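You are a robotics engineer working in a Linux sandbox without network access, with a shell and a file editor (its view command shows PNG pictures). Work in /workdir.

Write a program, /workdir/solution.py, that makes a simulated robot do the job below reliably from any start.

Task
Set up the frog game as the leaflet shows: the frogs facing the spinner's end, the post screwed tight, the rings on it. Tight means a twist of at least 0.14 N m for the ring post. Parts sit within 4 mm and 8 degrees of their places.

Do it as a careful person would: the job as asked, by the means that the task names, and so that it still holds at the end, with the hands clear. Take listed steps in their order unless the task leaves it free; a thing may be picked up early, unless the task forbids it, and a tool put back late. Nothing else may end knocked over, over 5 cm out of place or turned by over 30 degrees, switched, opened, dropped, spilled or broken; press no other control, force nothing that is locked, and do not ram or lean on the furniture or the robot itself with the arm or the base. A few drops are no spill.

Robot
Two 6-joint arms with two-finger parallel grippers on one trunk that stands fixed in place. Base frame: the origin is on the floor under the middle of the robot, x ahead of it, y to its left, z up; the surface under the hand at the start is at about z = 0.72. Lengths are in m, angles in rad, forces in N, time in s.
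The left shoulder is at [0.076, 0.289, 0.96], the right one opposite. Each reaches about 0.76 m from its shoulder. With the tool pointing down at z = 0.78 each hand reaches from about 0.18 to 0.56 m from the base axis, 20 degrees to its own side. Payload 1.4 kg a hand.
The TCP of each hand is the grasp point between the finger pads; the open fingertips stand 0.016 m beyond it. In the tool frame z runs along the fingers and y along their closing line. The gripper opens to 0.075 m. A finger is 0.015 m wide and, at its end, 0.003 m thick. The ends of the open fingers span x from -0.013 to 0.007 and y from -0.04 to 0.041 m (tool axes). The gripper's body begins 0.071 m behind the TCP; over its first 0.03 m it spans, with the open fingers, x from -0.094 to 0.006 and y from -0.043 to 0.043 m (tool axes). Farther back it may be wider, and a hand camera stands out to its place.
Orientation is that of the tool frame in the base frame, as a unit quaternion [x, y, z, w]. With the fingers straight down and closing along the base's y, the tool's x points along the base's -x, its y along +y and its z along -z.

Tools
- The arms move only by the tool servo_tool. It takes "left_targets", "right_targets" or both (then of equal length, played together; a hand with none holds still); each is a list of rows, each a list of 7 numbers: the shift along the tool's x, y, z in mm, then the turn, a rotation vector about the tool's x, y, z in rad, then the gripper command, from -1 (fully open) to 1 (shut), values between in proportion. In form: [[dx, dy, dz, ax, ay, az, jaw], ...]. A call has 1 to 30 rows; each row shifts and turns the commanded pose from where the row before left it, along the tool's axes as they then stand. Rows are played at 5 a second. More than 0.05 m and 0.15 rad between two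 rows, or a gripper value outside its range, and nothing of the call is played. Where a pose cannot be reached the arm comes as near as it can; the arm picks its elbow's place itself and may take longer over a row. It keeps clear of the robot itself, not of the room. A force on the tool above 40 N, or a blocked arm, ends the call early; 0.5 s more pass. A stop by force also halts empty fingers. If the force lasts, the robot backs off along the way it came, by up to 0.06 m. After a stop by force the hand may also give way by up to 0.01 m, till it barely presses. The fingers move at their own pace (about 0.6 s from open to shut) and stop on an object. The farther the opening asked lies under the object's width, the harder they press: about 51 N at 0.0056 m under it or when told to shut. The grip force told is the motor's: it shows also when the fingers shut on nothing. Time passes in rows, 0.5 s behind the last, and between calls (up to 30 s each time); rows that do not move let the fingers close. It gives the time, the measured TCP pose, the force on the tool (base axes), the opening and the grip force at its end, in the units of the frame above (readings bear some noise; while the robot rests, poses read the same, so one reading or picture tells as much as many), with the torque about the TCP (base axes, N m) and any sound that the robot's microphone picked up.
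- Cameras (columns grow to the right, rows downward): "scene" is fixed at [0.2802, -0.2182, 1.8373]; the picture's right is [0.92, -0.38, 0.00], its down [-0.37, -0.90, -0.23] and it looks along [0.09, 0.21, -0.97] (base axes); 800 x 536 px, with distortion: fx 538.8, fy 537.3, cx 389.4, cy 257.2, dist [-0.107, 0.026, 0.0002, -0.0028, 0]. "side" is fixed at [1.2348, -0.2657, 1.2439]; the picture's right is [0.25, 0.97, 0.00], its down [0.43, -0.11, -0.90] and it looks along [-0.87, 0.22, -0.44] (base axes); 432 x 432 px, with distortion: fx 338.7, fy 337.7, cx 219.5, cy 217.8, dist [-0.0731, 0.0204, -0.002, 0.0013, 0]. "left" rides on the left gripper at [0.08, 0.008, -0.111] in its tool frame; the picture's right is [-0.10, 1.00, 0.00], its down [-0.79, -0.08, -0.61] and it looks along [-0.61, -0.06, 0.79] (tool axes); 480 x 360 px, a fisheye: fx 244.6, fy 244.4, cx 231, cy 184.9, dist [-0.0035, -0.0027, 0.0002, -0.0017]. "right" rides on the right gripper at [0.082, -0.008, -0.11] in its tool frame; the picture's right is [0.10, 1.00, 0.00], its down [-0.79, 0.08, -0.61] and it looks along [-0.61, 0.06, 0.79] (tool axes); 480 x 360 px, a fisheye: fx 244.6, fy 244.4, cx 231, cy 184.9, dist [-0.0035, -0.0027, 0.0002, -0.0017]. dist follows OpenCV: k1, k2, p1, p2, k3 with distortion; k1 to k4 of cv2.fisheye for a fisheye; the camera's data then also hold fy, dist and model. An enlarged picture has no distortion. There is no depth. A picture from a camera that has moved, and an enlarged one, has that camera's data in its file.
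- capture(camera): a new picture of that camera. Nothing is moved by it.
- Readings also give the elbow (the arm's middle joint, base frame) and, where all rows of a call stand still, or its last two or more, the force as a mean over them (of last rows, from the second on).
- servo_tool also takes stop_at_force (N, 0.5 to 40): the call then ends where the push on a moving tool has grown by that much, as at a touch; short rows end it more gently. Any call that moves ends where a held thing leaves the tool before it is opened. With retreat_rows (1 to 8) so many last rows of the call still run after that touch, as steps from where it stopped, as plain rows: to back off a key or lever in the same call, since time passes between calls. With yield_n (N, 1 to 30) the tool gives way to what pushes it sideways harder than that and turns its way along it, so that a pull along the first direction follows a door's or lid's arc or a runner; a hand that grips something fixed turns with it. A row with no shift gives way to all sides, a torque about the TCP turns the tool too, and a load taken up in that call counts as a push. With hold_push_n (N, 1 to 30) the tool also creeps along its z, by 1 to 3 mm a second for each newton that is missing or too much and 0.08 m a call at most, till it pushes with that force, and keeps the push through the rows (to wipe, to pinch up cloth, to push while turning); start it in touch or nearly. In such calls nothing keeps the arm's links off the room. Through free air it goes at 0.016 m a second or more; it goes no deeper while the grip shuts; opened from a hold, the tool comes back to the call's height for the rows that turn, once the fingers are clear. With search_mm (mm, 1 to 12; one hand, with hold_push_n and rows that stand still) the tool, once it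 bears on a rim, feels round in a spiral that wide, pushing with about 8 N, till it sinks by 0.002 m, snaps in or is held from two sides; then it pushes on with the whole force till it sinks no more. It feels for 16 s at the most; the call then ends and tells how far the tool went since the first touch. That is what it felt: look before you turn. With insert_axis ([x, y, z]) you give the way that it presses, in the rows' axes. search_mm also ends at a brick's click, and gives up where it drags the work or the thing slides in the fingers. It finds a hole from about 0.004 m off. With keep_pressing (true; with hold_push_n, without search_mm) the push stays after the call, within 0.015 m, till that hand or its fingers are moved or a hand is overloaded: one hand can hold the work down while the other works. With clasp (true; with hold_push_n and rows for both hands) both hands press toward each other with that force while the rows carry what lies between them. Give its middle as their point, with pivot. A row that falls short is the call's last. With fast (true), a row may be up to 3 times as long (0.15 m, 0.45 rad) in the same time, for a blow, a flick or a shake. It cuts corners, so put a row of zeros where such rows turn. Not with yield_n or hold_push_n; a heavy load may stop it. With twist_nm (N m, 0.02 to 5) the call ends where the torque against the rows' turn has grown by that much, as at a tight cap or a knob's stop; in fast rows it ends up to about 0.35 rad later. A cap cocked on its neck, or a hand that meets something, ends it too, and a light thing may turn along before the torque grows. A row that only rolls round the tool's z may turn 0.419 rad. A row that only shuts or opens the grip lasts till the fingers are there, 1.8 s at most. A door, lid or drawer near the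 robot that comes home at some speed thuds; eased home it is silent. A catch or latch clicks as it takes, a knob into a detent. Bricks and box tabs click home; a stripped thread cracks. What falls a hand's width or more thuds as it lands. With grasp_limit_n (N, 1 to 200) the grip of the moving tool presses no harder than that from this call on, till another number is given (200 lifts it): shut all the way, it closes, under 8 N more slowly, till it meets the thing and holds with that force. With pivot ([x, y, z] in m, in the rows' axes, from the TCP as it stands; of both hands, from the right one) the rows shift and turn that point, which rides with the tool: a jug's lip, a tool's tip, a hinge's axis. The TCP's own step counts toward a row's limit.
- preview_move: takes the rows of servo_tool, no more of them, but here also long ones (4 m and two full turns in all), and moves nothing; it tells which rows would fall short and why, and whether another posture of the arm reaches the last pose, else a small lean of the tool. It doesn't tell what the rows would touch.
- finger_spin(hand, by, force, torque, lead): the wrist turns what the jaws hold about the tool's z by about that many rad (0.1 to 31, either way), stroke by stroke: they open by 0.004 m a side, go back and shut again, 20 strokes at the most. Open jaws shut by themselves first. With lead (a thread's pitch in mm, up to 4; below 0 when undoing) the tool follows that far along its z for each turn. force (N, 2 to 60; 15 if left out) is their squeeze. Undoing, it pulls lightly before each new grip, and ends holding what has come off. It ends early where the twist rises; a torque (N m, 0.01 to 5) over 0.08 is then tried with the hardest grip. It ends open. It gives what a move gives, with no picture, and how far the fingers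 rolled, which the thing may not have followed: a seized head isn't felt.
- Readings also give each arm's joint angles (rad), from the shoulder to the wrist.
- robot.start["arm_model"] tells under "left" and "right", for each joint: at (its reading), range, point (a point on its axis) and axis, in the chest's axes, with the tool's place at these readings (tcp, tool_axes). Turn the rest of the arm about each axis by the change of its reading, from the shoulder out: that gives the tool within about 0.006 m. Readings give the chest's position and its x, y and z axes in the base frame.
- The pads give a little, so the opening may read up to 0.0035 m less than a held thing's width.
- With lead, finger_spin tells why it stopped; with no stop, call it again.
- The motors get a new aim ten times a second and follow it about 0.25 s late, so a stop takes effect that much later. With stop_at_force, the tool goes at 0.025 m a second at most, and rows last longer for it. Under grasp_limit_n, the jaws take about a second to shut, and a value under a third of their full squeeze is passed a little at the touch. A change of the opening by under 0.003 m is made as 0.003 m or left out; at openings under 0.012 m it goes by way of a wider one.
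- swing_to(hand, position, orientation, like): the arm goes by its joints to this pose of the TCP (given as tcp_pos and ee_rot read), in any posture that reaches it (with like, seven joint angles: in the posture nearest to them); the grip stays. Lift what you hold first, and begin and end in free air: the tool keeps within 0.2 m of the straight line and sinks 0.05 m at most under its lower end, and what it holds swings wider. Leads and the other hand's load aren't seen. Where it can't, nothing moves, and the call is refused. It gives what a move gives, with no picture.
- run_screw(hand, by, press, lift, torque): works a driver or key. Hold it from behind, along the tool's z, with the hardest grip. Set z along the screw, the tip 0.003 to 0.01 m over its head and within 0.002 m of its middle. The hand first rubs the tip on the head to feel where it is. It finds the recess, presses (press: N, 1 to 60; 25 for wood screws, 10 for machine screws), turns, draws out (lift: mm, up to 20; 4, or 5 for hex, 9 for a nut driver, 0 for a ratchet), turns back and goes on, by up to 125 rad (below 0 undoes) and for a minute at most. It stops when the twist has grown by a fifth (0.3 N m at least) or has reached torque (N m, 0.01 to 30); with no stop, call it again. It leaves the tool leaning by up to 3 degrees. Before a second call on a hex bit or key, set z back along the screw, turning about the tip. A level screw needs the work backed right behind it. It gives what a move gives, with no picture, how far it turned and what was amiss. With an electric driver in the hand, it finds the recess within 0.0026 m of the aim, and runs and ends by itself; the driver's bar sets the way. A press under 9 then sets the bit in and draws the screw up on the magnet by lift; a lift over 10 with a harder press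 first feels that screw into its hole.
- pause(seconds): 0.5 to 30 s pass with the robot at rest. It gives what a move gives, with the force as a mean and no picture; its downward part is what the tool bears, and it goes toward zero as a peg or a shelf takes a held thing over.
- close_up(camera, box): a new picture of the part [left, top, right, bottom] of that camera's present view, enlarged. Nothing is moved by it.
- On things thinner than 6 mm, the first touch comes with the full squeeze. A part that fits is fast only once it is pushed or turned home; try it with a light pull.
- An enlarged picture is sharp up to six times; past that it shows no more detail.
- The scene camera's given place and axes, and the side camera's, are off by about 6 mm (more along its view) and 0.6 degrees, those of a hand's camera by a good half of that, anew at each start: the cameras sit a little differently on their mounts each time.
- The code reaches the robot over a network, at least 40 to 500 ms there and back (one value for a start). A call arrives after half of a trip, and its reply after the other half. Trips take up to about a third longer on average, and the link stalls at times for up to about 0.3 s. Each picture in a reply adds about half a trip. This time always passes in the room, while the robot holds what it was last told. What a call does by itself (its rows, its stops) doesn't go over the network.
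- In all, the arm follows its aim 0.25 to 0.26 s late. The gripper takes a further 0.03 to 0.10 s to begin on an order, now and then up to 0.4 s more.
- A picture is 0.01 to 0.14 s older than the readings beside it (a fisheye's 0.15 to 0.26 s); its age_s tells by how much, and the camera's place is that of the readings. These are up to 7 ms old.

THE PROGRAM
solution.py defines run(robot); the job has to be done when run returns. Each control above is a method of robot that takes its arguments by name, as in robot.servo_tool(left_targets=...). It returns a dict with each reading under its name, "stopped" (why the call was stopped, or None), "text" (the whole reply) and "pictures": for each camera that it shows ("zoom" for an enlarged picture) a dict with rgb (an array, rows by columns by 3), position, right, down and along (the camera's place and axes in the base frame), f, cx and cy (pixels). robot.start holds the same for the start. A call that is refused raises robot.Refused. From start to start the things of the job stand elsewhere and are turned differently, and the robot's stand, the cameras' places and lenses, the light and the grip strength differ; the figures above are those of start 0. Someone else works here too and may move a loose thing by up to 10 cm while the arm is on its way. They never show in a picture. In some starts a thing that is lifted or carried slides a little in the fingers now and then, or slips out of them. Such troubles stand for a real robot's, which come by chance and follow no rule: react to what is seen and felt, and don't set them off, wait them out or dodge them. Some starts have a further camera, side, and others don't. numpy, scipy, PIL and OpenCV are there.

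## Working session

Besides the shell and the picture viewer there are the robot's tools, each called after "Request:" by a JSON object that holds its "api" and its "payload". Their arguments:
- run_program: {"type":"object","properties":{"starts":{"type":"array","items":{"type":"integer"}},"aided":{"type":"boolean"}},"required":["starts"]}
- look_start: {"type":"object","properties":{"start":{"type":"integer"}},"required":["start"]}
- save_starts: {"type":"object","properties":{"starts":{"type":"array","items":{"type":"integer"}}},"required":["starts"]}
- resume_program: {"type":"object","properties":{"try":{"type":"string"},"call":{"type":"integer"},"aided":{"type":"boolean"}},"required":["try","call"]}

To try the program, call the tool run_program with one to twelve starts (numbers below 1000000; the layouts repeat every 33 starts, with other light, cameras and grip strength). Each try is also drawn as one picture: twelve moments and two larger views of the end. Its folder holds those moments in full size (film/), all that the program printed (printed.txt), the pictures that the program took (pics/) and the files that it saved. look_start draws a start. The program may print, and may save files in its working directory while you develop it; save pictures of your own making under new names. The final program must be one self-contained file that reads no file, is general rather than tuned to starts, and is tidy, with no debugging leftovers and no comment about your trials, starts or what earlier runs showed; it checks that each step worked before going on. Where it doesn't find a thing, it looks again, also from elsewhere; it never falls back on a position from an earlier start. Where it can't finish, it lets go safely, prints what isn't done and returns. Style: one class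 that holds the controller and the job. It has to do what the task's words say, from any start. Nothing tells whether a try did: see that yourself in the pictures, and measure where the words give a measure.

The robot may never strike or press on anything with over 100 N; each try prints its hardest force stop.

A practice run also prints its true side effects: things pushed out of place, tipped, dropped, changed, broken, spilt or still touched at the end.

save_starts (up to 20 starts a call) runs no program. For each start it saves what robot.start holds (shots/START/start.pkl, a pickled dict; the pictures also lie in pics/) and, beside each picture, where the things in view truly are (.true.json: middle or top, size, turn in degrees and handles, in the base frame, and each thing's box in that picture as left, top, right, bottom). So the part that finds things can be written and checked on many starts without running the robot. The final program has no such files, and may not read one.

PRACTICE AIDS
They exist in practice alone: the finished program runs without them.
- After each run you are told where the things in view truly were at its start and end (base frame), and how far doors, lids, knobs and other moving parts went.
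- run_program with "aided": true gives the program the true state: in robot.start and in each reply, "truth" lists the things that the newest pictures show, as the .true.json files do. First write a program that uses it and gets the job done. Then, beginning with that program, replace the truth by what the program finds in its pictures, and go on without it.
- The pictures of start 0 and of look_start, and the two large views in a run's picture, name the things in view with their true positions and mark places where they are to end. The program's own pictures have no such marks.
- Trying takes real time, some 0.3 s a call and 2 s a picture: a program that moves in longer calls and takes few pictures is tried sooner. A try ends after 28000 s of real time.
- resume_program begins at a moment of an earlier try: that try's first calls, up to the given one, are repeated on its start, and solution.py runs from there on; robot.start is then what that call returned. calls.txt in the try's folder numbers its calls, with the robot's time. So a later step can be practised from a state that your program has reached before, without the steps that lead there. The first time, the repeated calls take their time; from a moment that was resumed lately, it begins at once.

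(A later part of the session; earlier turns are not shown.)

```bash
cd /workdir && wc -l src/*.py dev/*.py && cat src/e_kinds.py src/f_control.py
```

```text
   260 src/a_geom.py
   166 src/b_parts.py
   278 src/c_vision.py
   100 src/d_arm.py
   169 src/e_kinds.py
   209 src/f_control.py
   301 src/g_look.py
   394 src/h_handle.py
   104 src/i_job.py
    46 dev/base.py
     4 dev/core.py
    57 dev/fit.py
    68 dev/hooks.py
    27 dev/kin0.py
    25 dev/p1.py
    21 dev/p10.py
    16 dev/p11.py
    30 dev/p12.py
    18 dev/p13.py
    16 dev/p2.py
    12 dev/p3.py
    38 dev/p4.py
    25 dev/p5.py
    28 dev/p6.py
    28 dev/p7.py
    17 dev/p8.py
    20 dev/p9.py
    74 dev/pm.py
  2551 total
# ---------------------------------------------------------------- kinds of parts: symmetry, rests and grips

def turns(axis, count):
    return [spin(axis * 2 * np.pi * k / count) for k in range(count)]


def grips(place, closing, width, tilts, down=-Z, floor=None, cost=0.0, spare=16, depth=PAD[2]):
    """Tool poses that pinch a part at place (mm), tilted about the closing line by degrees toward the camera.

    With floor, the lowest corner of the fingertips is put at that height. spare is the extra opening.
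    """
    found = []
    for y, tilt in itertools.product((closing, -closing), tilts):
        axes = np.array([np.cross(y, down), y, down]).T @ turn(-Y * tilt * DEG)
        at = np.asarray(place, float) - axes[:, 2] * depth
        if floor is not None:
            at[2] = floor - (TIP_CORNERS @ axes[2]).min()
        found.append((pose(at * MM, axes), width * MM, min(width + spare, 75) * MM, cost))
    return found


def inside(model, points):
    depth = np.maximum.reduceat(points @ model.planes[:, :3].T + model.planes[:, 3], model.starts, axis=1)
    return depth.min(1) < -0.8 * MM


def make_kind(name, model, stuff, holds=(), symmetry=(np.eye(4),), rests=None, known=0.6):
    """A kind of part. Grips in which the hand would run into the part itself are left out."""
    hands = [hand_points(hand) for hand in HANDS]
    holds = [hold for hold in holds if not any(
        inside(model, apply(hold[0], hand.points + hand.opening * hold[1])).any() for hand in hands)]
    columns = [np.array(column) for column in zip(*holds)] or [()] * 4
    middle = (model.low + model.high) / 2
    rests = rests or [shift(z=-model.low[2])]
    skin = np.r_[model.corners, model.rows[:, :3]]
    skin = skin[np.unique(np.round(skin / (np.ptp(skin, axis=0).max() / 14)), axis=0, return_index=True)[1]]
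    feet = model.corners * X if name == 'spinner' else model.corners[model.corners[:, 2] < model.low[2] + MM]
    return Record(name=name, model=model, stuff=stuff, symmetry=np.array(symmetry), rests=rests, middle=middle,
                  skin=skin, feet=feet, known=known, face=Y * (name in BOARDS),
                  radius=np.linalg.norm((model.corners - middle)[:, :2], axis=1).max(),
                  grips=columns[0], widths=columns[1], openings=columns[2], costs=columns[3])


def alike(kind, A, B):
    """Whether a part is turned the same way at two poses, but for its symmetry."""
    return np.einsum('kij,ij->k', (A @ kind.symmetry)[:, :3, :3], B[:3, :3]).max() > 2.99


def resting(kind, T, floor=TABLE, view=None):
    """The pose near T in which a part rests on a level floor; with a view, on the same line of sight."""
    ups = np.array([rest[2, :3] for rest in kind.rests])
    downs = (T @ kind.symmetry)[:, 2, :3]
    k, r = np.unravel_index(np.argmax(downs @ ups.T), (len(downs), len(ups)))
    level = spin(Z * heading(T @ kind.symmetry[k] @ inverse(kind.rests[r]))) @ kind.rests[r] @ inverse(kind.symmetry[k])
    middle = apply(level, kind.middle)
    place = np.r_[apply(T, kind.middle)[:2], floor + middle[2]]
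    return pose((on_level(view, apply(T, kind.middle), place[2]) if view else place) - middle) @ level


def make_kinds():
    tilts = range(-30, 81, 8)
    tops = {'divider': [(x, 34) for x in range(-75, 76, 25)],
            'side board': [(-52, 30), (-30, 38), (-5, 47), (20, 57), (45, 63)],
            'back board': [(s * x, z) for s in (1, -1) for x, z in ((10, 102), (40, 97), (62, 88), (73, 72))]}
    kinds = [make_kind(name, shape(board_pieces(name)), BOARDS[name][1],
                       [g for x, z in places for g in grips((x, 0, z), Y, 6, tilts, cost=(x / 90) ** 2)],
                       turns(Z, 1 if name == 'side board' else 2)) for name, places in tops.items()]
    for name, width, depth in (('large frog', 44, 50), ('small frog', 30, 34)):
        kinds.append(make_kind(name, frog_shape(width, depth), 'brass',
                               grips((0, 0, 0), X, width, tilts, floor=6.8)
                               + grips((0, 0, 0), Y, depth, tilts, floor=6.8, cost=0.2)))
    kinds += [
        make_kind('leg', shape(leg_pieces()), 'wood',
                  grips((0, 0, 56), X, 18, tilts) + grips((0, 0, 56), Y, 18, tilts), turns(Z, 4),
                  [np.eye(4), at(0, 0, 9) @ spin(Y * 90 * DEG)]),
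        make_kind('spinner', spinner_shape(), 'steel', grips((0, 0, 0), X, 54, range(0, 360, 10), spare=14),
                  [a @ b for a in turns(X, 4) for b in turns(Z, 2)], known=0.5),
        make_kind('ring', ring_shape(), 'brass',
                  [g for S in turns(Z, 24)[:12] for g in grips((0, 0, 0), S[:3, 0], 29, range(-24, 50, 8), floor=0.8)],
                  turns(Z, 24)),
        make_kind('post', post_shape(), 'steel',
                  [g for S in turns(Z, 24)[:12] for z in (26, 48)
                   for g in grips((0, 0, z), S[:3, 0], 12, range(-140, 141, 10), spare=16, depth=12.5)]
                  + [g for S in turns(Z, 24) for g in grips((0, 0, 31.5), Z, 63, [0], S[:3, 0], cost=2.5, depth=12.5)]
                  + [g for S in turns(Z, 6)[:3] for g in grips((0, 0, 0), S[:3, 0], 24, (-26, -19, -12, -4, 32, 38, 44),
                                                              floor=5, cost=3, spare=10)],
                  turns(Z, 6), [at(0, 0, 13.6) @ spin(Y * 97.5 * DEG), np.eye(4)]),
        make_kind('deck', deck_shape(), 'green', grips((0, -48, 11), X, 45, tilts)),
        make_kind('tray', tray_shape(), 'wood'),
        make_kind('stand', stand_shape(), 'pale'),
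        make_kind('rack', shape(rack_pieces()), 'pale'),
        make_kind('full rack', shape(rack_pieces() + [p for name, y in RACKED for p in board_pieces(name, y, 6)]), 'pale'),
        make_kind('leg rack', shape(leg_rack_pieces()), 'pale', symmetry=turns(Z, 2)),
        make_kind('full leg rack', shape(leg_rack_pieces() + [p for x in LEG_SLOTS for p in leg_pieces(x, 5)]), 'pale')]
    return {kind.name: kind for kind in kinds}


def at(x, y, z, yaw=0):
    return pose(np.array([x, y, z]) * MM, turn(Z * yaw * DEG))


# The leaflet's steps: the part, what it goes on, and its place there.
STEPS = ([('divider', 'tray', at(x, 0, 8, 90)) for x in (-32, 32)]
         + [('leg', 'tray', at(x, y, 8)) for x, y in CORNERS]
         + [('post', 'tray', at(*STUD)), ('deck', 'tray', at(0, 0, 91)), ('large frog', 'deck', at(0, 36, 0))]
         + [('small frog', 'deck', at(x, 40, 0)) for x in (-60, 60)]
         + [('spinner', 'deck', at(0, -48, 18.4)), ('back board', 'deck', at(0, 85, 0))]
         + [('side board', 'deck', at(x, 0, 0, 90)) for x in (-103, 103)]
         + [('ring', 'tray', at(*STUD + Z * (13.4 + 9 * k))) for k in range(4)])

STROKE, REGRIP = 1.0, 2.5
SNUG, TIGHT = 0.055, 0.22  # N m over the twist that is felt while the post runs free
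HOVER, LET_GO, SHORT = 35 * MM, 10 * MM, np.array([3.5, 2.5]) * MM

# How a part enters its socket: the depth and half of its foot in mm, its lean along x and y and its skew in degrees.
ENTRIES = {'divider': (28, (91, 3), (1.6, 20), 0.7), 'back board': (20, (85, 3), (1.8, 20), 0.7),
           'side board': (12, (65, 3), (2.2, 20), 0.9), 'leg': (28, (9, 9), (9, 8), 0),
           'large frog': (6, (22, 25), (4, 3), 0), 'small frog': (6, (15, 17), (6, 4), 0)}

# How a part is lowered: the height in mm at which it meets its mate, the push in N, and the stir along x and y.
LOWERINGS = {'post': (11, 1.3, (1.3, 1.3)), 'deck': (15, 1.6, (1.6, 1.6)), 'spinner': (19, 0.7, (0.9, 0.4)),
             'ring': (16, 0.7, (0.7, 0.7))}


# ---------------------------------------------------------------- heights over the table

CELL = 2 * MM
MAP_LOW, MAP_SIZE = np.array([0.0, -0.8]), np.array([500, 800])
BERTHS = (2 * MM, 5 * MM, 11 * MM)


def relief(model, T):
    """The top of a model at T: the first map cell under it and the heights from there on."""
    corners = apply(T, model.corners)
    first = np.clip(((corners[:, :2].min(0) - MAP_LOW) / CELL).astype(int) - 1, 0, MAP_SIZE - 1)
    last = np.clip(((corners[:, :2].max(0) - MAP_LOW) / CELL).astype(int) + 2, first + 1, MAP_SIZE)
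    grid = np.stack(np.meshgrid(*map(np.arange, first, last), indexing='ij'), -1)
    back = inverse(T)
    feet = apply(back, np.c_[(grid.reshape(-1, 2) + 0.5) * CELL + MAP_LOW, np.zeros(grid.size // 2)])
    up = back[:3, 2]
    rate = model.planes[:, :3] @ up + 1e-9
    cut = -(feet @ model.planes[:, :3].T + model.planes[:, 3] - 0.3 * MM) / rate
    enter = np.maximum.reduceat(np.where(rate < 0, cut, 0), model.starts, axis=1)
    leave = np.minimum.reduceat(np.where(rate > 0, cut, 2), model.starts, axis=1)
    top = np.where(enter < leave, leave, 0).max(1)
    for middle, axes, _ in model.eggs:
        p, d = np.linalg.solve(axes, (feet - middle).T).T, np.linalg.solve(axes, up)
        root = (p @ d) ** 2 - (d @ d) * (np.sum(p * p, 1) - 1)
        top = np.maximum(top, np.where(root > 0, (np.sqrt(np.abs(root)) - p @ d) / (d @ d), 0))
    return first, top.reshape(grid.shape[:2]).astype(np.float32)


def height_maps(reliefs):
    """Heights of all things, widened by each of the BERTHS."""
    heights = np.full(MAP_SIZE, TABLE, np.float32)
    for (i, j), top in reliefs:
        part = heights[i:i + top.shape[0], j:j + top.shape[1]]
        np.maximum(part, top, out=part)
    sizes = [2 * int(round(berth / CELL + 0.01)) + 1 for berth in BERTHS]
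    return [cv2.dilate(heights, cv2.getStructuringElement(cv2.MORPH_ELLIPSE, (n, n))) for n in sizes]


def headroom(maps, points):
    """How far points lie over each of the height maps."""
    cells = np.clip(((points[..., :2] - MAP_LOW) / CELL).astype(int), 0, MAP_SIZE - 1)
    index = cells[..., 0] * MAP_SIZE[1] + cells[..., 1]
    return np.array([points[..., 2] - heights.ravel()[index] for heights in maps])


class FrogGame:
    """The controller and the job."""

    def __init__(self, robot):
        self.robot = robot
        self.kinds = make_kinds()
        self.lenses = robot.start['pictures']
        self.scene = camera_told(self.lenses['scene'])
        self.arms = [self.make_arm(hand) for hand in HANDS]
        self.things = []
        self.plate = relief(trunk_shape(), np.eye(4))
        self.read(robot.start)
        for arm in self.arms:
            self.resync(arm)

    # ------------------------------------------------------------ the arms

    def make_arm(self, hand):
        told = pose_read(self.robot.start, hand)
        return Record(hand=hand, offsets=np.zeros(6), base=np.eye(4), bias=np.zeros(6), opening=OPEN, held=None,
                      slack=np.zeros(6), load=np.zeros(6),
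                      mount=inverse(told) @ camera_told(self.lenses[hand]), mount_support=0.0,
                      body=hand_points(hand), parked=False)

    def read(self, reply):
        self.reply = reply
        for arm in self.arms:
            if arm.hand + '_tcp_pos' in reply:
                arm.q = ((joints_read(reply, arm.hand) + arm_joints(arm.hand, pose_read(reply, arm.hand))[0]) / 2
                         - BACKLASH * np.clip((arm.slack + arm.load) / PLAY, -1, 1))
                arm.width, arm.twist = reply[arm.hand + '_gripper_width'], reply[arm.hand + '_moment'][2]
        return reply

    def resync(self, arm):
        """Takes the arm's command to stand where the arm is."""
        arm.aim, arm.slack, arm.load, arm.push = arm.q, np.zeros(6), np.zeros(6), np.zeros(6)
        arm.command = arm_chain(arm.hand, arm.q + arm.bias)[0]

    def tool(self, arm, q=None):
        """The true pose of the tool, as far as the arm is calibrated."""
        return arm.base @ arm_chain(arm.hand, (arm.q if q is None else q) + arm.offsets)[0]

    def joints(self, arm, T):
        return arm_joints(arm.hand, inverse(arm.base) @ T, arm.offsets)

    def rows(self, arm, aims, loads, openings):
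        """Rows that take the joints through aims, leading by their friction and by the loads they are to bear."""
        rows = []
        for q, load, opening in zip(aims, loads, openings):
            arm.slack = np.clip(arm.slack + 10 * (q + load - arm.aim - arm.load), -PLAY, PLAY)
            command = arm_chain(arm.hand, q + arm.bias + arm.slack + load)[0]
            start, count = arm.command, max(1, int(np.ceil(row_length(arm.command, command) / 1.1)))
            for k in range(count):
                step = gap(arm.command, blend(start, command, (k + 1) / count))
                arm.command = nudge(arm.command, step)
                rows.append([float(v) for v in (*step[:3] / MM, *step[3:], np.clip(1 - 2 * opening / OPEN, -1, 1))])
            arm.aim, arm.load, arm.opening = q, load, opening
        return rows

    def play(self, arm, aims, loads=None, openings=None):
        loads = np.zeros((len(aims), 6)) if loads is None else loads
        openings = np.broadcast_to(arm.opening if openings is None else openings, len(aims))
        self.send(arm, self.rows(arm, aims, loads, openings))

    def send(self, arm, rows):
        arm.parked = False
        for first in range(0, len(rows), 30):
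            reply = self.read(self.robot.servo_tool(**{arm.hand + '_targets': rows[first:first + 30]}))
            if reply['stopped'] or 'out of reach' in reply['text']:
                self.resync(arm)
                raise RuntimeError(f"the {arm.hand} arm was stopped: {reply['stopped'] or 'out of reach'}")
        if self.slipped(arm):
            raise RuntimeError(f'the {arm.held.kind.name} has left the hand')

    def slipped(self, arm):
        return arm.held is not None and arm.opening == 0 and arm.width < arm.held_width - 4 * MM

    def learn(self, arm):
        """After a move through free air: puts what the joints missed down to their load."""
        miss = arm.aim - arm.q
        change = np.clip(miss - 0.7 * np.clip(miss, -0.005, 0.005), -0.06, 0.06)
        arm.bias = arm.bias + change
        arm.slack = np.clip(arm.slack + miss - change, -PLAY, PLAY)
        arm.aim = arm.q

    def follow(self, arm, path, speed=1.0, opening=None, free=True):
        """Moves along a path of joint angles from the present aim on; speed is in longest rows, for all or each."""
        path = np.array([arm.aim, *path])
        tools = [arm_chain(arm.hand, q)[0] for q in path]
        way = np.cumsum(np.r_[0, np.array([row_length(a, b) + 1e-9 for a, b in zip(tools, tools[1:])]) / speed])
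        ends = paced(way[-1])
        self.play(arm, np.array([np.interp(ends, way, column) for column in path.T]).T, openings=opening)
        if free:
            self.learn(arm)

    def line(self, arm, *goals):
        """The joint path along straight lines through tool poses."""
        tools, start = [], self.tool(arm, arm.aim)
        for goal in goals:
            count = int(3 * row_length(start, goal)) + 1
            tools += [pose(start[:3, 3] + (goal - start)[:3, 3] * share, blend(start, goal, share)[:3, :3])
                      for share in np.arange(1, count + 1) / count]
            start = goal
        path, room = self.joints(arm, np.array(tools))
        if room.min() < -0.04:
            raise RuntimeError(f'the {arm.hand} arm cannot reach along its way')
        return path

    def glide(self, arm, *goals, **how):
        self.follow(arm, self.line(arm, *goals), **how)

    def settle(self, arm, goal, within):
        """Brings the tool to a pose in free air, to within so many metres."""
        for _ in range(4):
            miss = gap(self.tool(arm), goal)
            if np.linalg.norm(miss[:3]) + 0.04 * np.linalg.norm(miss[3:]) < within:
                return
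            self.glide(arm, goal, speed=0.5)

    def jaws(self, arm, opening):
        arm.opening = opening
        self.send(arm, [[0.0] * 6 + [float(1 - 2 * opening / OPEN)]])

    def press(self, arm, *stages):
        """Takes the held part through stages: a pose, the wrench that it is to exert there, and a count of rows."""
        aims, loads = [], []
        start, back = self.tool(arm, arm.aim) @ arm.grip, inverse(arm.grip)
        for goal, push, count in stages:
            push = np.kron(np.eye(2), goal[:3, :3]) @ push
            for share in np.arange(1, count + 1) / count:
                T = blend(start, goal, share)
                aims.append(self.joints(arm, T @ back)[0])
                slopes = arm_slopes(arm.hand, aims[-1] + arm.offsets, apply(inverse(arm.base), T[:3, 3]))
                loads.append(slopes.T @ (arm.push + share * (push - arm.push)) / STIFFNESS)
            start, arm.push = goal, push
        self.play(arm, aims, loads)

    def give(self, arm, tool, point):
        """How far a point that rides on the tool yields for each newton (base axes)."""
        slopes = arm_slopes(arm.hand, self.joints(arm, tool)[0] + arm.offsets, apply(inverse(arm.base), point))[:3]
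        return slopes / STIFFNESS @ slopes.T

    def relax(self, arm, opening=None):
        """Takes all push off the arm where it stands, and then sets its jaws."""
        arm.aim, arm.slack, arm.load, arm.push = arm.q, np.zeros(6), np.zeros(6), np.zeros(6)
        self.play(arm, [arm.q] * 2, openings=[arm.opening, arm.opening if opening is None else opening])

    def maps(self, without=()):
        """Height maps of all that stands on the table, and of the robot's own shoulder plate."""
        reliefs = [self.plate]
        for thing in self.standing(without):
            if thing.relief is None or np.abs(gap(thing.relief[0], thing.T)).max() > 0.001:
                thing.relief = thing.T, relief(thing.kind.model, thing.T)
            reliefs.append(thing.relief[1])
        return height_maps(reliefs)

    def clearance(self, arm, tools, maps, openings=None, load=None):
        """The least room under the hand at each tool pose, for each berth; load are more points that ride along."""
        openings = np.broadcast_to(arm.opening if openings is None else openings, len(tools))
        points, margin = arm.body.points + arm.body.opening * openings[:, None, None], arm.body.margin
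        if load is not None:
            points = np.concatenate([points, np.broadcast_to(load, (len(tools), *load.shape))], 1)
            margin = np.r_[margin, np.zeros(len(load))]
        return (headroom(maps, points @ tools[:, :3, :3].transpose(0, 2, 1) + tools[:, None, :3, 3]) - margin).min(-1)

    def travel(self, arm, goal, opening=None):
        """Takes the tool to a far pose: up out of the things, over them by the joints, and down."""
        maps = self.maps()
        load = apply(arm.grip, arm.held.kind.skin) if arm.held else None
        widest = max(arm.opening, opening or 0)

        def room_along(path):
            return self.clearance(arm, np.array([self.tool(arm, q) for q in path]), maps, widest, load)[2]

        def ascent(T):
            path, room = self.joints(arm, np.array([shift(z=z) @ T for z in np.arange(0, 0.2, 0.008)]))
            done = (room_along(path) > 0.015) | (np.r_[room[1:], -1] < min(room[0], 0.03))
            return path[:np.argmax(done) + 1]

        def raised(q, angle):
            return np.clip(q + angle * np.array([0, -1, 0, 1, 0, 0]), np.minimum(JOINT_LOW, q), np.maximum(JOINT_HIGH, q))

        up, down = ascent(self.tool(arm, arm.aim)), ascent(goal)[::-1]
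        count = int(np.abs(down[0] - up[-1]).max() / 0.04) + 2
        best = None
        for a, b in sorted(itertools.product((0, 0.06, 0.14, 0.28, 0.5), repeat=2), key=sum):
            over = np.linspace(raised(up[-1], a), raised(down[0], b), count)
            room = room_along(over)
            wanted = np.minimum(0.012 + 0.012 * np.minimum(np.arange(count), np.arange(count)[::-1]), 0.03)
            if best is None or (room - wanted).min() > best[0]:
                best = (room - wanted).min(), over
            if best[0] >= 0:
                break
        over = best[1]
        path = np.concatenate([up, np.linspace(up[-1], over[0], 4), over, np.linspace(over[-1], down[0], 4), down])
        self.follow(arm, path, np.interp(room_along(path), (0.005, 0.03), (0.4, 1.0)), opening)

    def park(self, arm):
        if not arm.parked:
            side = SIDE[arm.hand]
            self.travel(arm, pose((0.15, 0.53 * side, 1.02), turn(Z * side * 1.2) @ turn(-Y * 0.3) @ DOWN))
            arm.parked = True

    def take_over(self, arm):
        """Makes way for an arm."""
        for other in self.arms:
            if other is not arm:
                self.park(other)
```

```bash
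cd /workdir && cat src/h_handle.py
```

```text
    # ------------------------------------------------------------ planning

    def rate(self, arm, tools, openings, lift, maps):
        """What it costs to work at each tool pose, coming from lift above it; infinite where the arm cannot."""
        costs = np.full(len(tools), np.inf)
        good = np.flatnonzero(tools[:, 2, 2] < -0.1)
        room = np.minimum(self.joints(arm, tools[good])[1], self.joints(arm, shift(z=lift) @ tools[good])[1])
        good, room = good[room > 0.04], room[room > 0.04]
        for first in range(0, len(good), 500):
            some = good[first:first + 500]
            free = self.clearance(arm, tools[some], maps, openings[some]) > 0
            costs[some] = np.where(free[0], 2.0 * ~free[1] + 0.5 * ~free[2] + 0.2 / room[first:first + 500]
                                   + 2 * (1 + tools[some, 2, 2]), np.inf)
        return costs

    def rate_places(self, arm, kind, places, lift, maps, grips=slice(None), letting_go=False):
        """The cost of each grip (columns) at each place of a part (rows)."""
        openings = kind.widths[grips] + LET_GO if letting_go else kind.openings[grips]
        tools = (np.asarray(places)[:, None] @ kind.grips[grips]).reshape(-1, 4, 4)
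        return self.rate(arm, tools, np.tile(openings, len(places)), lift, maps).reshape(len(places), -1)

    def rate_step(self, step, maps):
        """The cost of a step for each arm, turn of the part and grip."""
        puts = np.full((2, len(step.kind.symmetry), len(step.kind.grips)), np.inf)
        goals = step.base.T @ step.place @ step.kind.symmetry
        for arm, put in zip(self.arms, puts):
            put[:, step.grips] = np.max([self.rate_places(arm, step.kind, goals @ S, step.lift, maps, step.grips, True)
                                         for S in step.sweep], axis=0)
        return puts

    def plan(self, thing, step):
        """The cheapest way to begin taking a thing to its place: straight there, or to a rest for a new grip."""
        kind, maps = thing.kind, self.maps([thing])
        picks = np.array([self.rate_places(arm, kind, [thing.T], HOVER, maps) + kind.costs + 0.3 * arm.parked
                          + thing.wear[arm.hand] for arm in self.arms])
        puts = self.rate_step(step, maps)
        side, way, grip = np.unravel_index(np.argmin(picks + puts), puts.shape)
        best = Record(cost=(picks + puts).min(), thing=thing, arm=self.arms[side], grip=grip, turn=kind.symmetry[way], rest=None)
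        if best.cost > 7 and kind.name not in (*BOARDS, 'deck') and np.isfinite(picks).any():
            rests, table = self.rate_rests(thing, maps)
            onward = (table + puts.min(1, keepdims=True)).min((0, 2))
            for _ in range(2 if len(rests) else 0):
                via = table + onward[:, None] + REGRIP
                if (picks + via).min() < best.cost:
                    side, way, grip = np.unravel_index(np.argmin(picks + via), via.shape)
                    best = Record(cost=(picks + via).min(), thing=thing, arm=self.arms[side], grip=grip, rest=rests[way])
                onward = (table + via.min(1, keepdims=True)).min((0, 2))
        return best

    def rate_rests(self, thing, maps):
        """Poses in which a thing could be set down on the table, and their costs for each arm, pose and grip."""
        kind, spots = thing.kind, self.free_spots(thing)
        rests, table = [], []
        for rest in kind.rests:
            tools = rest @ kind.grips
            grips = np.flatnonzero((tools[:, 2, 2] < -0.1) & (self.clearance(
                self.arms[0], shift(z=TABLE) @ tools, height_maps([]), kind.openings)[0] > 0))
            places = np.array([pose(spot) @ S @ shift(*-apply(rest, kind.middle)[:2]) @ rest
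                               for spot in spots for S in turns(Z, 12)]).reshape(-1, 4, 4)
            costs = np.full((2, len(places), len(tools)), np.inf)
            for arm, cost in zip(self.arms, costs if spots else ()):
                cost[:, grips] = self.rate_places(arm, kind, places, HOVER, maps, grips) + kind.costs[grips]
            rests.append(places)
            table.append(costs)
        return np.concatenate(rests), np.concatenate(table, 1)

    def free_spots(self, thing):
        """Up to 10 roomy spots, well apart, on the part of the table where the kit was laid out."""
        taken = (self.maps([thing])[0] > TABLE + MM) | ~self.mat
        room = cv2.distanceTransform((~taken).astype(np.uint8), cv2.DIST_L2, 5) * CELL
        places = (np.indices(MAP_SIZE).transpose(1, 2, 0) + 0.5) * CELL + MAP_LOW
        worth = np.where(room > thing.kind.radius + 0.004, np.minimum(room, 0.07) + 0.1 - 0.1 * places[..., 0], 0)
        spots = []
        while len(spots) < 10 and worth.max() > 0:
            spot = places[np.unravel_index(np.argmax(worth), worth.shape)]
            worth[np.linalg.norm(places - spot, axis=2) < 0.05] = 0
            spots.append((*spot, TABLE))
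        return spots

    def mark_mat(self):
        """Notes the area among the things as they were found: that much is surely table."""
        corners = np.concatenate([apply(thing.T, thing.kind.model.corners)[:, :2] for thing in self.standing()])
        self.mat = np.zeros(MAP_SIZE, np.uint8)
        cv2.fillConvexPoly(self.mat, cv2.convexHull(((corners - MAP_LOW) / CELL).astype(np.int32)[:, ::-1].copy()), 1)
        self.mat = self.mat > 0

    # ------------------------------------------------------------ taking and setting down

    def reach_over(self, arm, T, lift):
        """A tool pose raised by lift, or by as much of it as the arm can."""
        tools = np.array([shift(z=z) @ T for z in np.linspace(lift, 0, 9)])
        return tools[np.argmax(self.joints(arm, tools)[1] > 0.03)]

    def grasp(self, arm, thing, index):
        """Looks at a thing from over one of its grips and shuts the hand on it; False if it lies otherwise than thought."""
        kind = thing.kind
        grip, width, opening = kind.grips[index], kind.widths[index], kind.openings[index]
        corners, skin, planned = apply(thing.T, kind.model.corners), apply(thing.T, kind.skin), thing.T @ grip
        lift = np.clip(corners[:, 2].max() + 0.012 - apply(planned, PAD * MM)[2], 0.03, 0.065)
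        hover = self.reach_over(arm, planned, lift)
        wide = max(opening, 60 * MM)
        wide = wide if self.clearance(arm, hover[None], self.maps(), wide)[1] > 0 else opening
        self.take_over(arm)
        blind = self.in_sight(skin, (hover @ arm.mount)[:3, 3], [thing]).mean() < 0.4
        aside = (blind or kind.face.any()) and self.go_and_see(skin, 0.21, [arm], [thing], face=thing.T[:3, :3] @ kind.face)
        if not aside:
            self.travel(arm, hover, wide)
        seen = self.insist(arm, self.shoot(arm, around(corners, 0.02)), thing, 0.014)
        self.update(thing, seen, grip[:3, 3])
        goal = seen @ grip
        moved = gap(planned, goal)
        if np.linalg.norm(moved[:3]) > 0.015 or np.linalg.norm(moved[3:]) > 0.15 or not np.isfinite(
                self.rate_places(arm, kind, [thing.T], 0.02, self.maps([thing]), [index])[0, 0]):
            return False
        hover = pose(Z * (hover - goal)[2, 3]) @ goal
        if aside:
            self.travel(arm, hover, opening)
            if not blind:
                goal = self.insist(arm, self.shoot(arm, around(corners, 0.02)), thing, 0) @ grip
        else:
            self.glide(arm, hover, speed=0.5, opening=opening)
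        self.glide(arm, goal, speed=0.4)
        self.settle(arm, goal, 1.3 * MM)
        self.note('at grip', miss=gap(goal, self.tool(arm)) / ([MM] * 3 + [DEG] * 3))
        self.jaws(arm, 0.0)
        self.note('shut', width=arm.width / MM, force=self.reply[arm.hand + '_grip_force'], miss=gap(goal, self.tool(arm)) / ([MM] * 3 + [DEG] * 3))
        if not -4 * MM < arm.width - width < 2 * MM:
            self.jaws(arm, opening)
            self.glide(arm, hover, speed=0.5)
            self.wear_out(arm, thing, index)
            return False
        arm.grip = arm.taken = inverse(nudge(grip, gap(goal, self.tool(arm)) * (1, 0, 1, 0, 1, 0)))
        arm.held, arm.idle_bias, arm.held_width, arm.aim = thing, arm.bias, width, arm.q
        return True

    def wear_out(self, arm, thing, index):
        """Makes a grip that has failed, and those like it, dearer for the next plan."""
        grips = thing.kind.grips
        apart = np.linalg.norm((grips - grips[index])[:, :3] * (1, 1, 1, 20), axis=(1, 2))
        thing.wear[arm.hand] += np.exp(-apart ** 2 / 0.2)

    def lift(self, arm):
        arm.held.placed = False
        self.glide(arm, self.reach_over(arm, self.tool(arm), 0.04), speed=0.35)

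    def see_held(self, arm, view):
        """Corrects the pose of the held thing in the hand: a little, or much if it has clearly slid along the pads."""
        kind, tool = arm.held.kind, self.tool(arm)
        slopes = np.eye(6)
        slopes[:3, 3:] = np.cross(np.eye(3), apply(inverse(arm.taken), PAD * MM)).T
        slopes = np.kron(np.eye(2), arm.taken[:3, :3]) @ slopes
        screens = self.screens(arm, self.things)
        T = tool @ arm.taken
        fit, slid = [refine(view, kind.model, T, T, slopes.T @ trust @ slopes, screens, blurs) for trust, blurs in (
            (spread((1.2, 0.4, 1.5), (0.4, 0.5, 0.4)), (4, 2.5, 1.5, 0.8)),
            (spread((4, 0.4, 4), (0.5, 4, 0.5)), (12, 8, 5, 3, 2, 1.3, 0.8)))]
        if slid.support > max(fit.support + 0.035, 0.45):
            fit, arm.taken = slid, inverse(tool) @ slid.T
        self.note('held ' + kind.name, view, kind.model, fit, screens, off=gap(T, fit.T) / ([MM] * 3 + [DEG] * 3), slid=fit is slid)
        if fit.support > 0.45:
            arm.grip = inverse(tool) @ fit.T
        arm.held.T = tool @ arm.grip

    def let_go(self, arm, T):
        """Opens the hand round a thing that now rests at T, and rises clear of it."""
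        thing, arm.held, arm.bias = arm.held, None, arm.idle_bias
        thing.T = T
        self.relax(arm, min(arm.held_width + LET_GO, OPEN))
        lift = apply(T, thing.kind.model.corners)[:, 2].max() + 0.015 - apply(self.tool(arm), PAD * MM)[2]
        arm.aim = arm.q
        self.glide(arm, self.reach_over(arm, self.tool(arm), np.clip(lift, 0.03, 0.07)), speed=0.4)

    def set_down(self, arm, T):
        """Stands the held thing on the table at T."""
        kind = arm.held.kind
        self.travel(arm, shift(z=0.02) @ T @ inverse(arm.grip))
        self.see_held(arm, self.shoot(arm, around(apply(self.tool(arm) @ arm.grip, kind.model.corners), 0.015)))
        self.glide(arm, shift(z=0.006) @ T @ inverse(arm.grip), speed=0.3)
        self.press(arm, (T, np.zeros(6), 2), (T, wrench(-1.5 * T[2, :3], kind.middle), 2))
        self.let_go(arm, resting(kind, self.tool(arm) @ arm.grip))

    # ------------------------------------------------------------ putting parts in

    def aim_at(self, arm, step, over):
        """Looks at the held part and at its place, and brings it to over(place); gives the place as this arm sees it."""
        kind = arm.held.kind
        goal = step.base.T @ step.place
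        for _ in range(3):
            held = apply(self.tool(arm) @ arm.grip, kind.model.corners)
            view = self.shoot(arm, np.r_[held, around(apply(goal, kind.model.corners), max(0.03, 0.1 - kind.radius))])
            self.see_held(arm, view)
            seen = self.insist(arm, view, step.base, 0.015)
            self.update(step.base, seen, step.place[:3, 3])
            goal = seen @ step.place
            tool = over(goal) @ inverse(arm.grip)
            way = np.linalg.norm((tool - self.tool(arm))[:2, 3])
            self.glide(arm, tool, speed=0.4)
            if way < 5 * MM:
                break
        self.settle(arm, tool, 1.5 * MM)
        return goal

    def jiggle(self, arm, T, down, stir):
        """Bears lightly on the held part at T and stirs it ever harder, so that it finds its seat."""
        sizes, angles = np.r_[np.linspace(0.3, 1, 26), 0.5, 0], np.arange(28) * np.pi / 4
        self.press(arm, *[(T, wrench(np.r_[size * np.multiply(stir, (np.cos(angle), np.sin(angle))), -down]), 1)
                          for size, angle in zip(sizes, angles)])

    def insert(self, arm, step):
        """Puts the held part into its socket: it lands on one corner, slides till that is caught, and comes upright."""
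        kind = arm.held.kind
        depth, half, lean, skew = ENTRIES[kind.name]
        depth, half = depth * MM, np.array(half) * MM

        def entering(place, sides, height, short=0.0, shares=(1, 1, 1)):
            corner, angles = np.r_[sides * half, 0], np.r_[sides * lean, sides.prod() * skew] * shares * DEG
            tilt = spin(Z * angles[2]) @ spin(Y * angles[0]) @ spin(-X * angles[1])
            return place @ pose(corner + np.r_[-short * sides * SHORT, height]) @ tilt @ pose(-corner)

        goal = step.base.T @ step.place
        ways = np.array(list(itertools.product((1, -1), repeat=2)))
        tools = np.array([entering(goal, sides, depth, 1) @ inverse(arm.grip) for sides in ways])
        costs = self.rate(arm, tools, np.full(4, arm.width), 0.01, self.maps())
        for k, sides in enumerate(ways):
            give = self.give(arm, tools[k], apply(goal, np.r_[sides * half, 0])) @ goal[:3, :2] @ (sides * (1, 0.5))
            costs[k] += 3 * unit(give)[2]
        sides = ways[np.argsort(costs)[(step.tries - 1) % max(1, np.isfinite(costs).sum())]]
        self.travel(arm, entering(goal, sides, depth + 0.012, 1) @ inverse(arm.grip))
        goal = self.aim_at(arm, step, lambda place: entering(place, sides, depth + 0.003, 1))
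        low, high, edge = np.r_[sides * half, 0], np.r_[sides * half * (-1, 1), 0], np.r_[sides * half * (0, 1), 0]
        along, across, rim = sides[0] * X, sides[1] * Y, depth - 4.5 * MM

        def height(point):
            return apply(inverse(goal) @ self.tool(arm) @ arm.grip, point)[2]

        def tell(tag):
            T = inverse(goal) @ self.tool(arm) @ arm.grip
            self.note(f'{tag:8}', low=(apply(T, low) - low) / MM * np.r_[sides, 1], high=(apply(T, high) - high) / MM * np.r_[sides, 1],
                      rot=turn_of(T) / DEG, sides=sides)
        tell('over')
        self.press(arm, (entering(goal, sides, rim, 1), np.zeros(6), 4))
        tell('landed')
        self.press(arm, (entering(goal, sides, rim, -0.3), wrench(0.8 * along + 0.4 * across - 1.6 * Z, low), 4),
                   (entering(goal, sides, rim, -0.5), wrench(3 * along + 0.8 * across - 1.8 * Z, low), 4))
        tell('corner')
        self.press(arm, (entering(goal, sides, rim, -0.5, (0, 1, 1)), wrench(2.5 * along + 0.6 * across, low) + wrench(-2.8 * Z, edge), 5))
        tell('level')
        self.press(arm, (entering(goal, sides, rim, 0, (0, 1, 0)), wrench(0.5 * along + 2 * across - 2.5 * Z, edge), 5))
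        tell('edge')
        self.press(arm, (entering(goal, sides, rim, 0, 0), wrench(0.3 * along + across - 2.5 * Z, edge), 6))
        tell('upright')
        if max(height(low), height(high)) < depth - 3.5 * MM:
            self.press(arm, (goal, wrench(-2.5 * Z), int(depth / 0.006) + 1))
            tell('home')
            if max(height(low), height(high)) < 0.4 * depth:
                return True
        self.relax(arm)
        self.glide(arm, shift(z=depth + 0.01) @ goal @ inverse(arm.grip), speed=0.3)
        return False

    def lower(self, arm, step):
        """Lowers the held part straight onto its pegs, stud or forks, and stirs it till it sinks."""
        kind = arm.held.kind
        mouth, force, stir = LOWERINGS[kind.name]
        mouth, stir = mouth * MM, np.array(stir) * min(0.85 + 0.15 * step.tries, 1.6)
        goal = step.base.T @ step.place
        self.travel(arm, shift(z=mouth + 0.012) @ goal @ inverse(arm.grip))
        goal = self.aim_at(arm, step, lambda place: shift(z=mouth + 0.004) @ place)

        def height():
            return apply(inverse(goal) @ self.tool(arm) @ arm.grip, kind.middle)[2] - kind.middle[2]

        def tell(tag):
            self.note(f'{tag:8}', off=gap(goal, self.tool(arm) @ arm.grip) / ([MM] * 3 + [DEG] * 3))
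        tell('over')
        self.press(arm, (goal @ shift(z=mouth - 0.005), np.zeros(6), 4), (goal @ shift(z=mouth / 3), wrench(-force / 2 * Z), 3))
        tell('landed')
        if height() > 0.55 * mouth:
            self.jiggle(arm, goal @ shift(z=0.7 * mouth), force, stir)
            tell('jiggled')
        self.press(arm, (goal, wrench(-1.5 * force * Z), 3))
        tell('home')
        home = height() < 0.5 * mouth
        if not home:
            self.relax(arm)
            self.glide(arm, shift(z=mouth + 0.01) @ goal @ inverse(arm.grip), speed=0.3)
        return home

    # ------------------------------------------------------------ screwing

    def run_down(self, arm, twists):
        """Turns the held post clockwise by its shaft till it sits and the fingers slip; notes each stroke's twist."""
        seat = upright(self.tool(arm) @ arm.grip)
        angles, opening, rest = np.arange(-22, 23) * 0.1, arm.held_width + LET_GO, np.zeros(6)
        tools = np.array([seat @ spin(-Z * angle) @ inverse(arm.grip) for angle in angles])
        costs = self.rate(arm, tools, np.full(len(tools), opening), 0.005, self.maps())
        stops = np.r_[angles[0], angles[(costs > max(2, costs[22] + 1)) | np.isinf(costs)], angles[-1]]
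        last = max(stops[stops > 0].min() - 0.1, 0.5)
        first = max(stops[stops < 0].max() + 0.1, last - 2.4)
        angle, total, slips, least = 0.0, 0.0, 0, 0 if twists else 15
        while True:
            self.press(arm, (seat @ spin(-Z * angle), wrench(-2 * Z), 2),
                       (seat @ spin(-Z * last), rest, int((last - angle) / 0.14) + 1))
            twists.append(arm.twist)
            total, angle = total + last - angle, first
            slips += total > least and arm.twist > np.median(twists[:8]) + SNUG
            self.note('stroke', total=total, M=arm.twist, first=first, last=last)
            if slips > 1 or total > least + 9:
                return
            self.jaws(arm, opening)
            self.press(arm, *[(seat @ spin(-Z * first), rest, rows) for rows in (int((last - first) / 0.14) + 1, 1)])
            self.learn(arm)
            self.jaws(arm, 0.0)

    def grasp_post(self, post, grips, sweep):
        """Takes the post on its stud by one of these grips, with room to turn by sweep; gives the arm."""
        for _ in range(4):
            places, maps = [post.T @ spin(-Z * angle) for angle in np.linspace(0, sweep, 3)], self.maps([post])
            costs = np.array([self.rate_places(arm, post.kind, places, HOVER, maps, grips).max(0) + arm.parked
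                              + post.wear[arm.hand][grips] for arm in self.arms])
            side, index = np.unravel_index(np.argmin(costs), costs.shape)
            if np.isfinite(costs.min()) and self.grasp(self.arms[side], post, grips[index]):
                return self.arms[side]
        raise RuntimeError('the post could not be taken on its stud')

    def find_turn(self, arm, post):
        """Sees how the foot of the post is turned."""
        view = self.shoot(arm, around(apply(post.T, post.kind.model.corners), 0.01))
        fit = hunt(view, post.kind.model, turned(post.T, range(0, 60, 10)), 0.008, spread(2, (0.5, 0.5, 10)),
                   self.screens(arm, [post]), 10)
        self.note('turn', view, post.kind.model, fit, yaw=np.degrees(heading(fit.T)) % 60)
        post.T = pose(post.T[:3, 3], upright(fit.T)[:3, :3])

    def tighten(self, arm, twist):
        """Turns the post, held by its foot, in small steps till this twist is felt; gives whether it was."""
        seat = self.tool(arm) @ arm.grip
        for angle in np.arange(1, 21) * 0.02:
            self.press(arm, (seat @ spin(-Z * angle), np.zeros(6), 1))
            self.note('tighten', angle=angle, M=arm.twist, w=arm.width / MM)
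            if arm.twist > twist:
                return True
        return False

    def screw_on(self, step):
        """Screws the post, which stands on its stud, down and then tight; gives whether it got tight."""
        post = step.part
        arm = self.holder() or self.grasp_post(post, step.grips, STROKE)
        post.placed = True
        self.run_down(arm, step.twists)
        self.let_go(arm, step.base.T @ step.place)
        self.find_turn(arm, post)
        arm = self.grasp_post(post, np.flatnonzero((post.kind.widths > 0.02) & (post.kind.widths < 0.03)), 0.4)
        tight = self.tighten(arm, np.median(step.twists[:8]) + TIGHT)
        self.let_go(arm, post.T)
        return tight

    def lower_ring(self, arm, step):
        """Takes the held ring, which is on the post, as far down as there is room for the hand."""
        goal = step.base.T @ step.place
        heights = np.arange(0, (step.seat - step.place)[2, 3], -2 * MM)
        tools = np.array([shift(z=z) @ goal @ inverse(arm.grip) for z in heights])
        costs = self.rate(arm, tools, np.full(len(tools), arm.held_width + LET_GO), 0.0, self.maps())
        lowest = max(np.argmax(np.r_[costs, np.inf] > costs[0] + 1.5) - 1, 0)
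        self.note('ring', down=heights[lowest] / MM, left=(heights[lowest] - heights[-1]) / MM)
        self.press(arm, (shift(z=heights[lowest]) @ goal, np.zeros(6), 2 + lowest // 3))

    def inspect(self, arm, thing, step):
        """Looks whether a part that was let go sits at its place; else notes where it is, or that it is lost."""
        kind, eyes = thing.kind, []
        corners, skin = apply(thing.T, kind.model.corners), apply(thing.T, kind.skin)
        for again in range(3):
            if again or kind.face.any():
                self.go_and_see(skin, 0.21, [arm], [thing], eyes, thing.T[:3, :3] @ kind.face)
            view = self.shoot(arm, np.r_[corners, around(thing.T[:3, 3], 0.06)])
            eyes.append(view.camera[:3, 3])
            base, screens = self.locate(arm, view, step.base, 0.015), self.screens(arm, [thing])
            seat = (base.T if base.good else step.base.T) @ step.seat
            seats = [seat @ S for S in turns(X, 24)[:6 if kind.name == 'spinner' else 1]]
            home = max((refine(view, kind.model, T, T, in_frame(spread((1.5, 1.5, 0.8), (0.5, 0.5, 1)), T), screens,
                               (6, 4, 2.5, 1.4, 0.8)) for T in seats), key=lambda fit: fit.support)
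            guesses = [shift(z=share * step.depth) @ home.T for share in (0.5, 1, -1)[:3 if kind.name == 'ring' else 2]]
            other = max((hunt(view, kind.model, [T], 0.006, spread(3, 4), screens, level=False) for T in guesses),
                        key=lambda fit: fit.support)
            off = np.abs(apply(other.T, kind.feet) - apply(home.T, kind.feet))[:, 2].max()
            astray = other.support > home.support + 0.04 and off > 0.55 * step.depth
            self.note('inspect', view, kind.model, home, screens, off=gap(seat, home.T) / ([MM] * 3 + [DEG] * 3))
            self.note('  other', view, kind.model, other, screens, off=gap(seat, other.T) / ([MM] * 3 + [DEG] * 3), z=off / MM, astray=astray)
            if home.support > kind.known and not astray:
                return True
            if astray and other.support > kind.known and again and not self.overlaps(kind, other.T, [thing]):
                thing.T = other.T
                return False
        thing.lost = True
        return False
```

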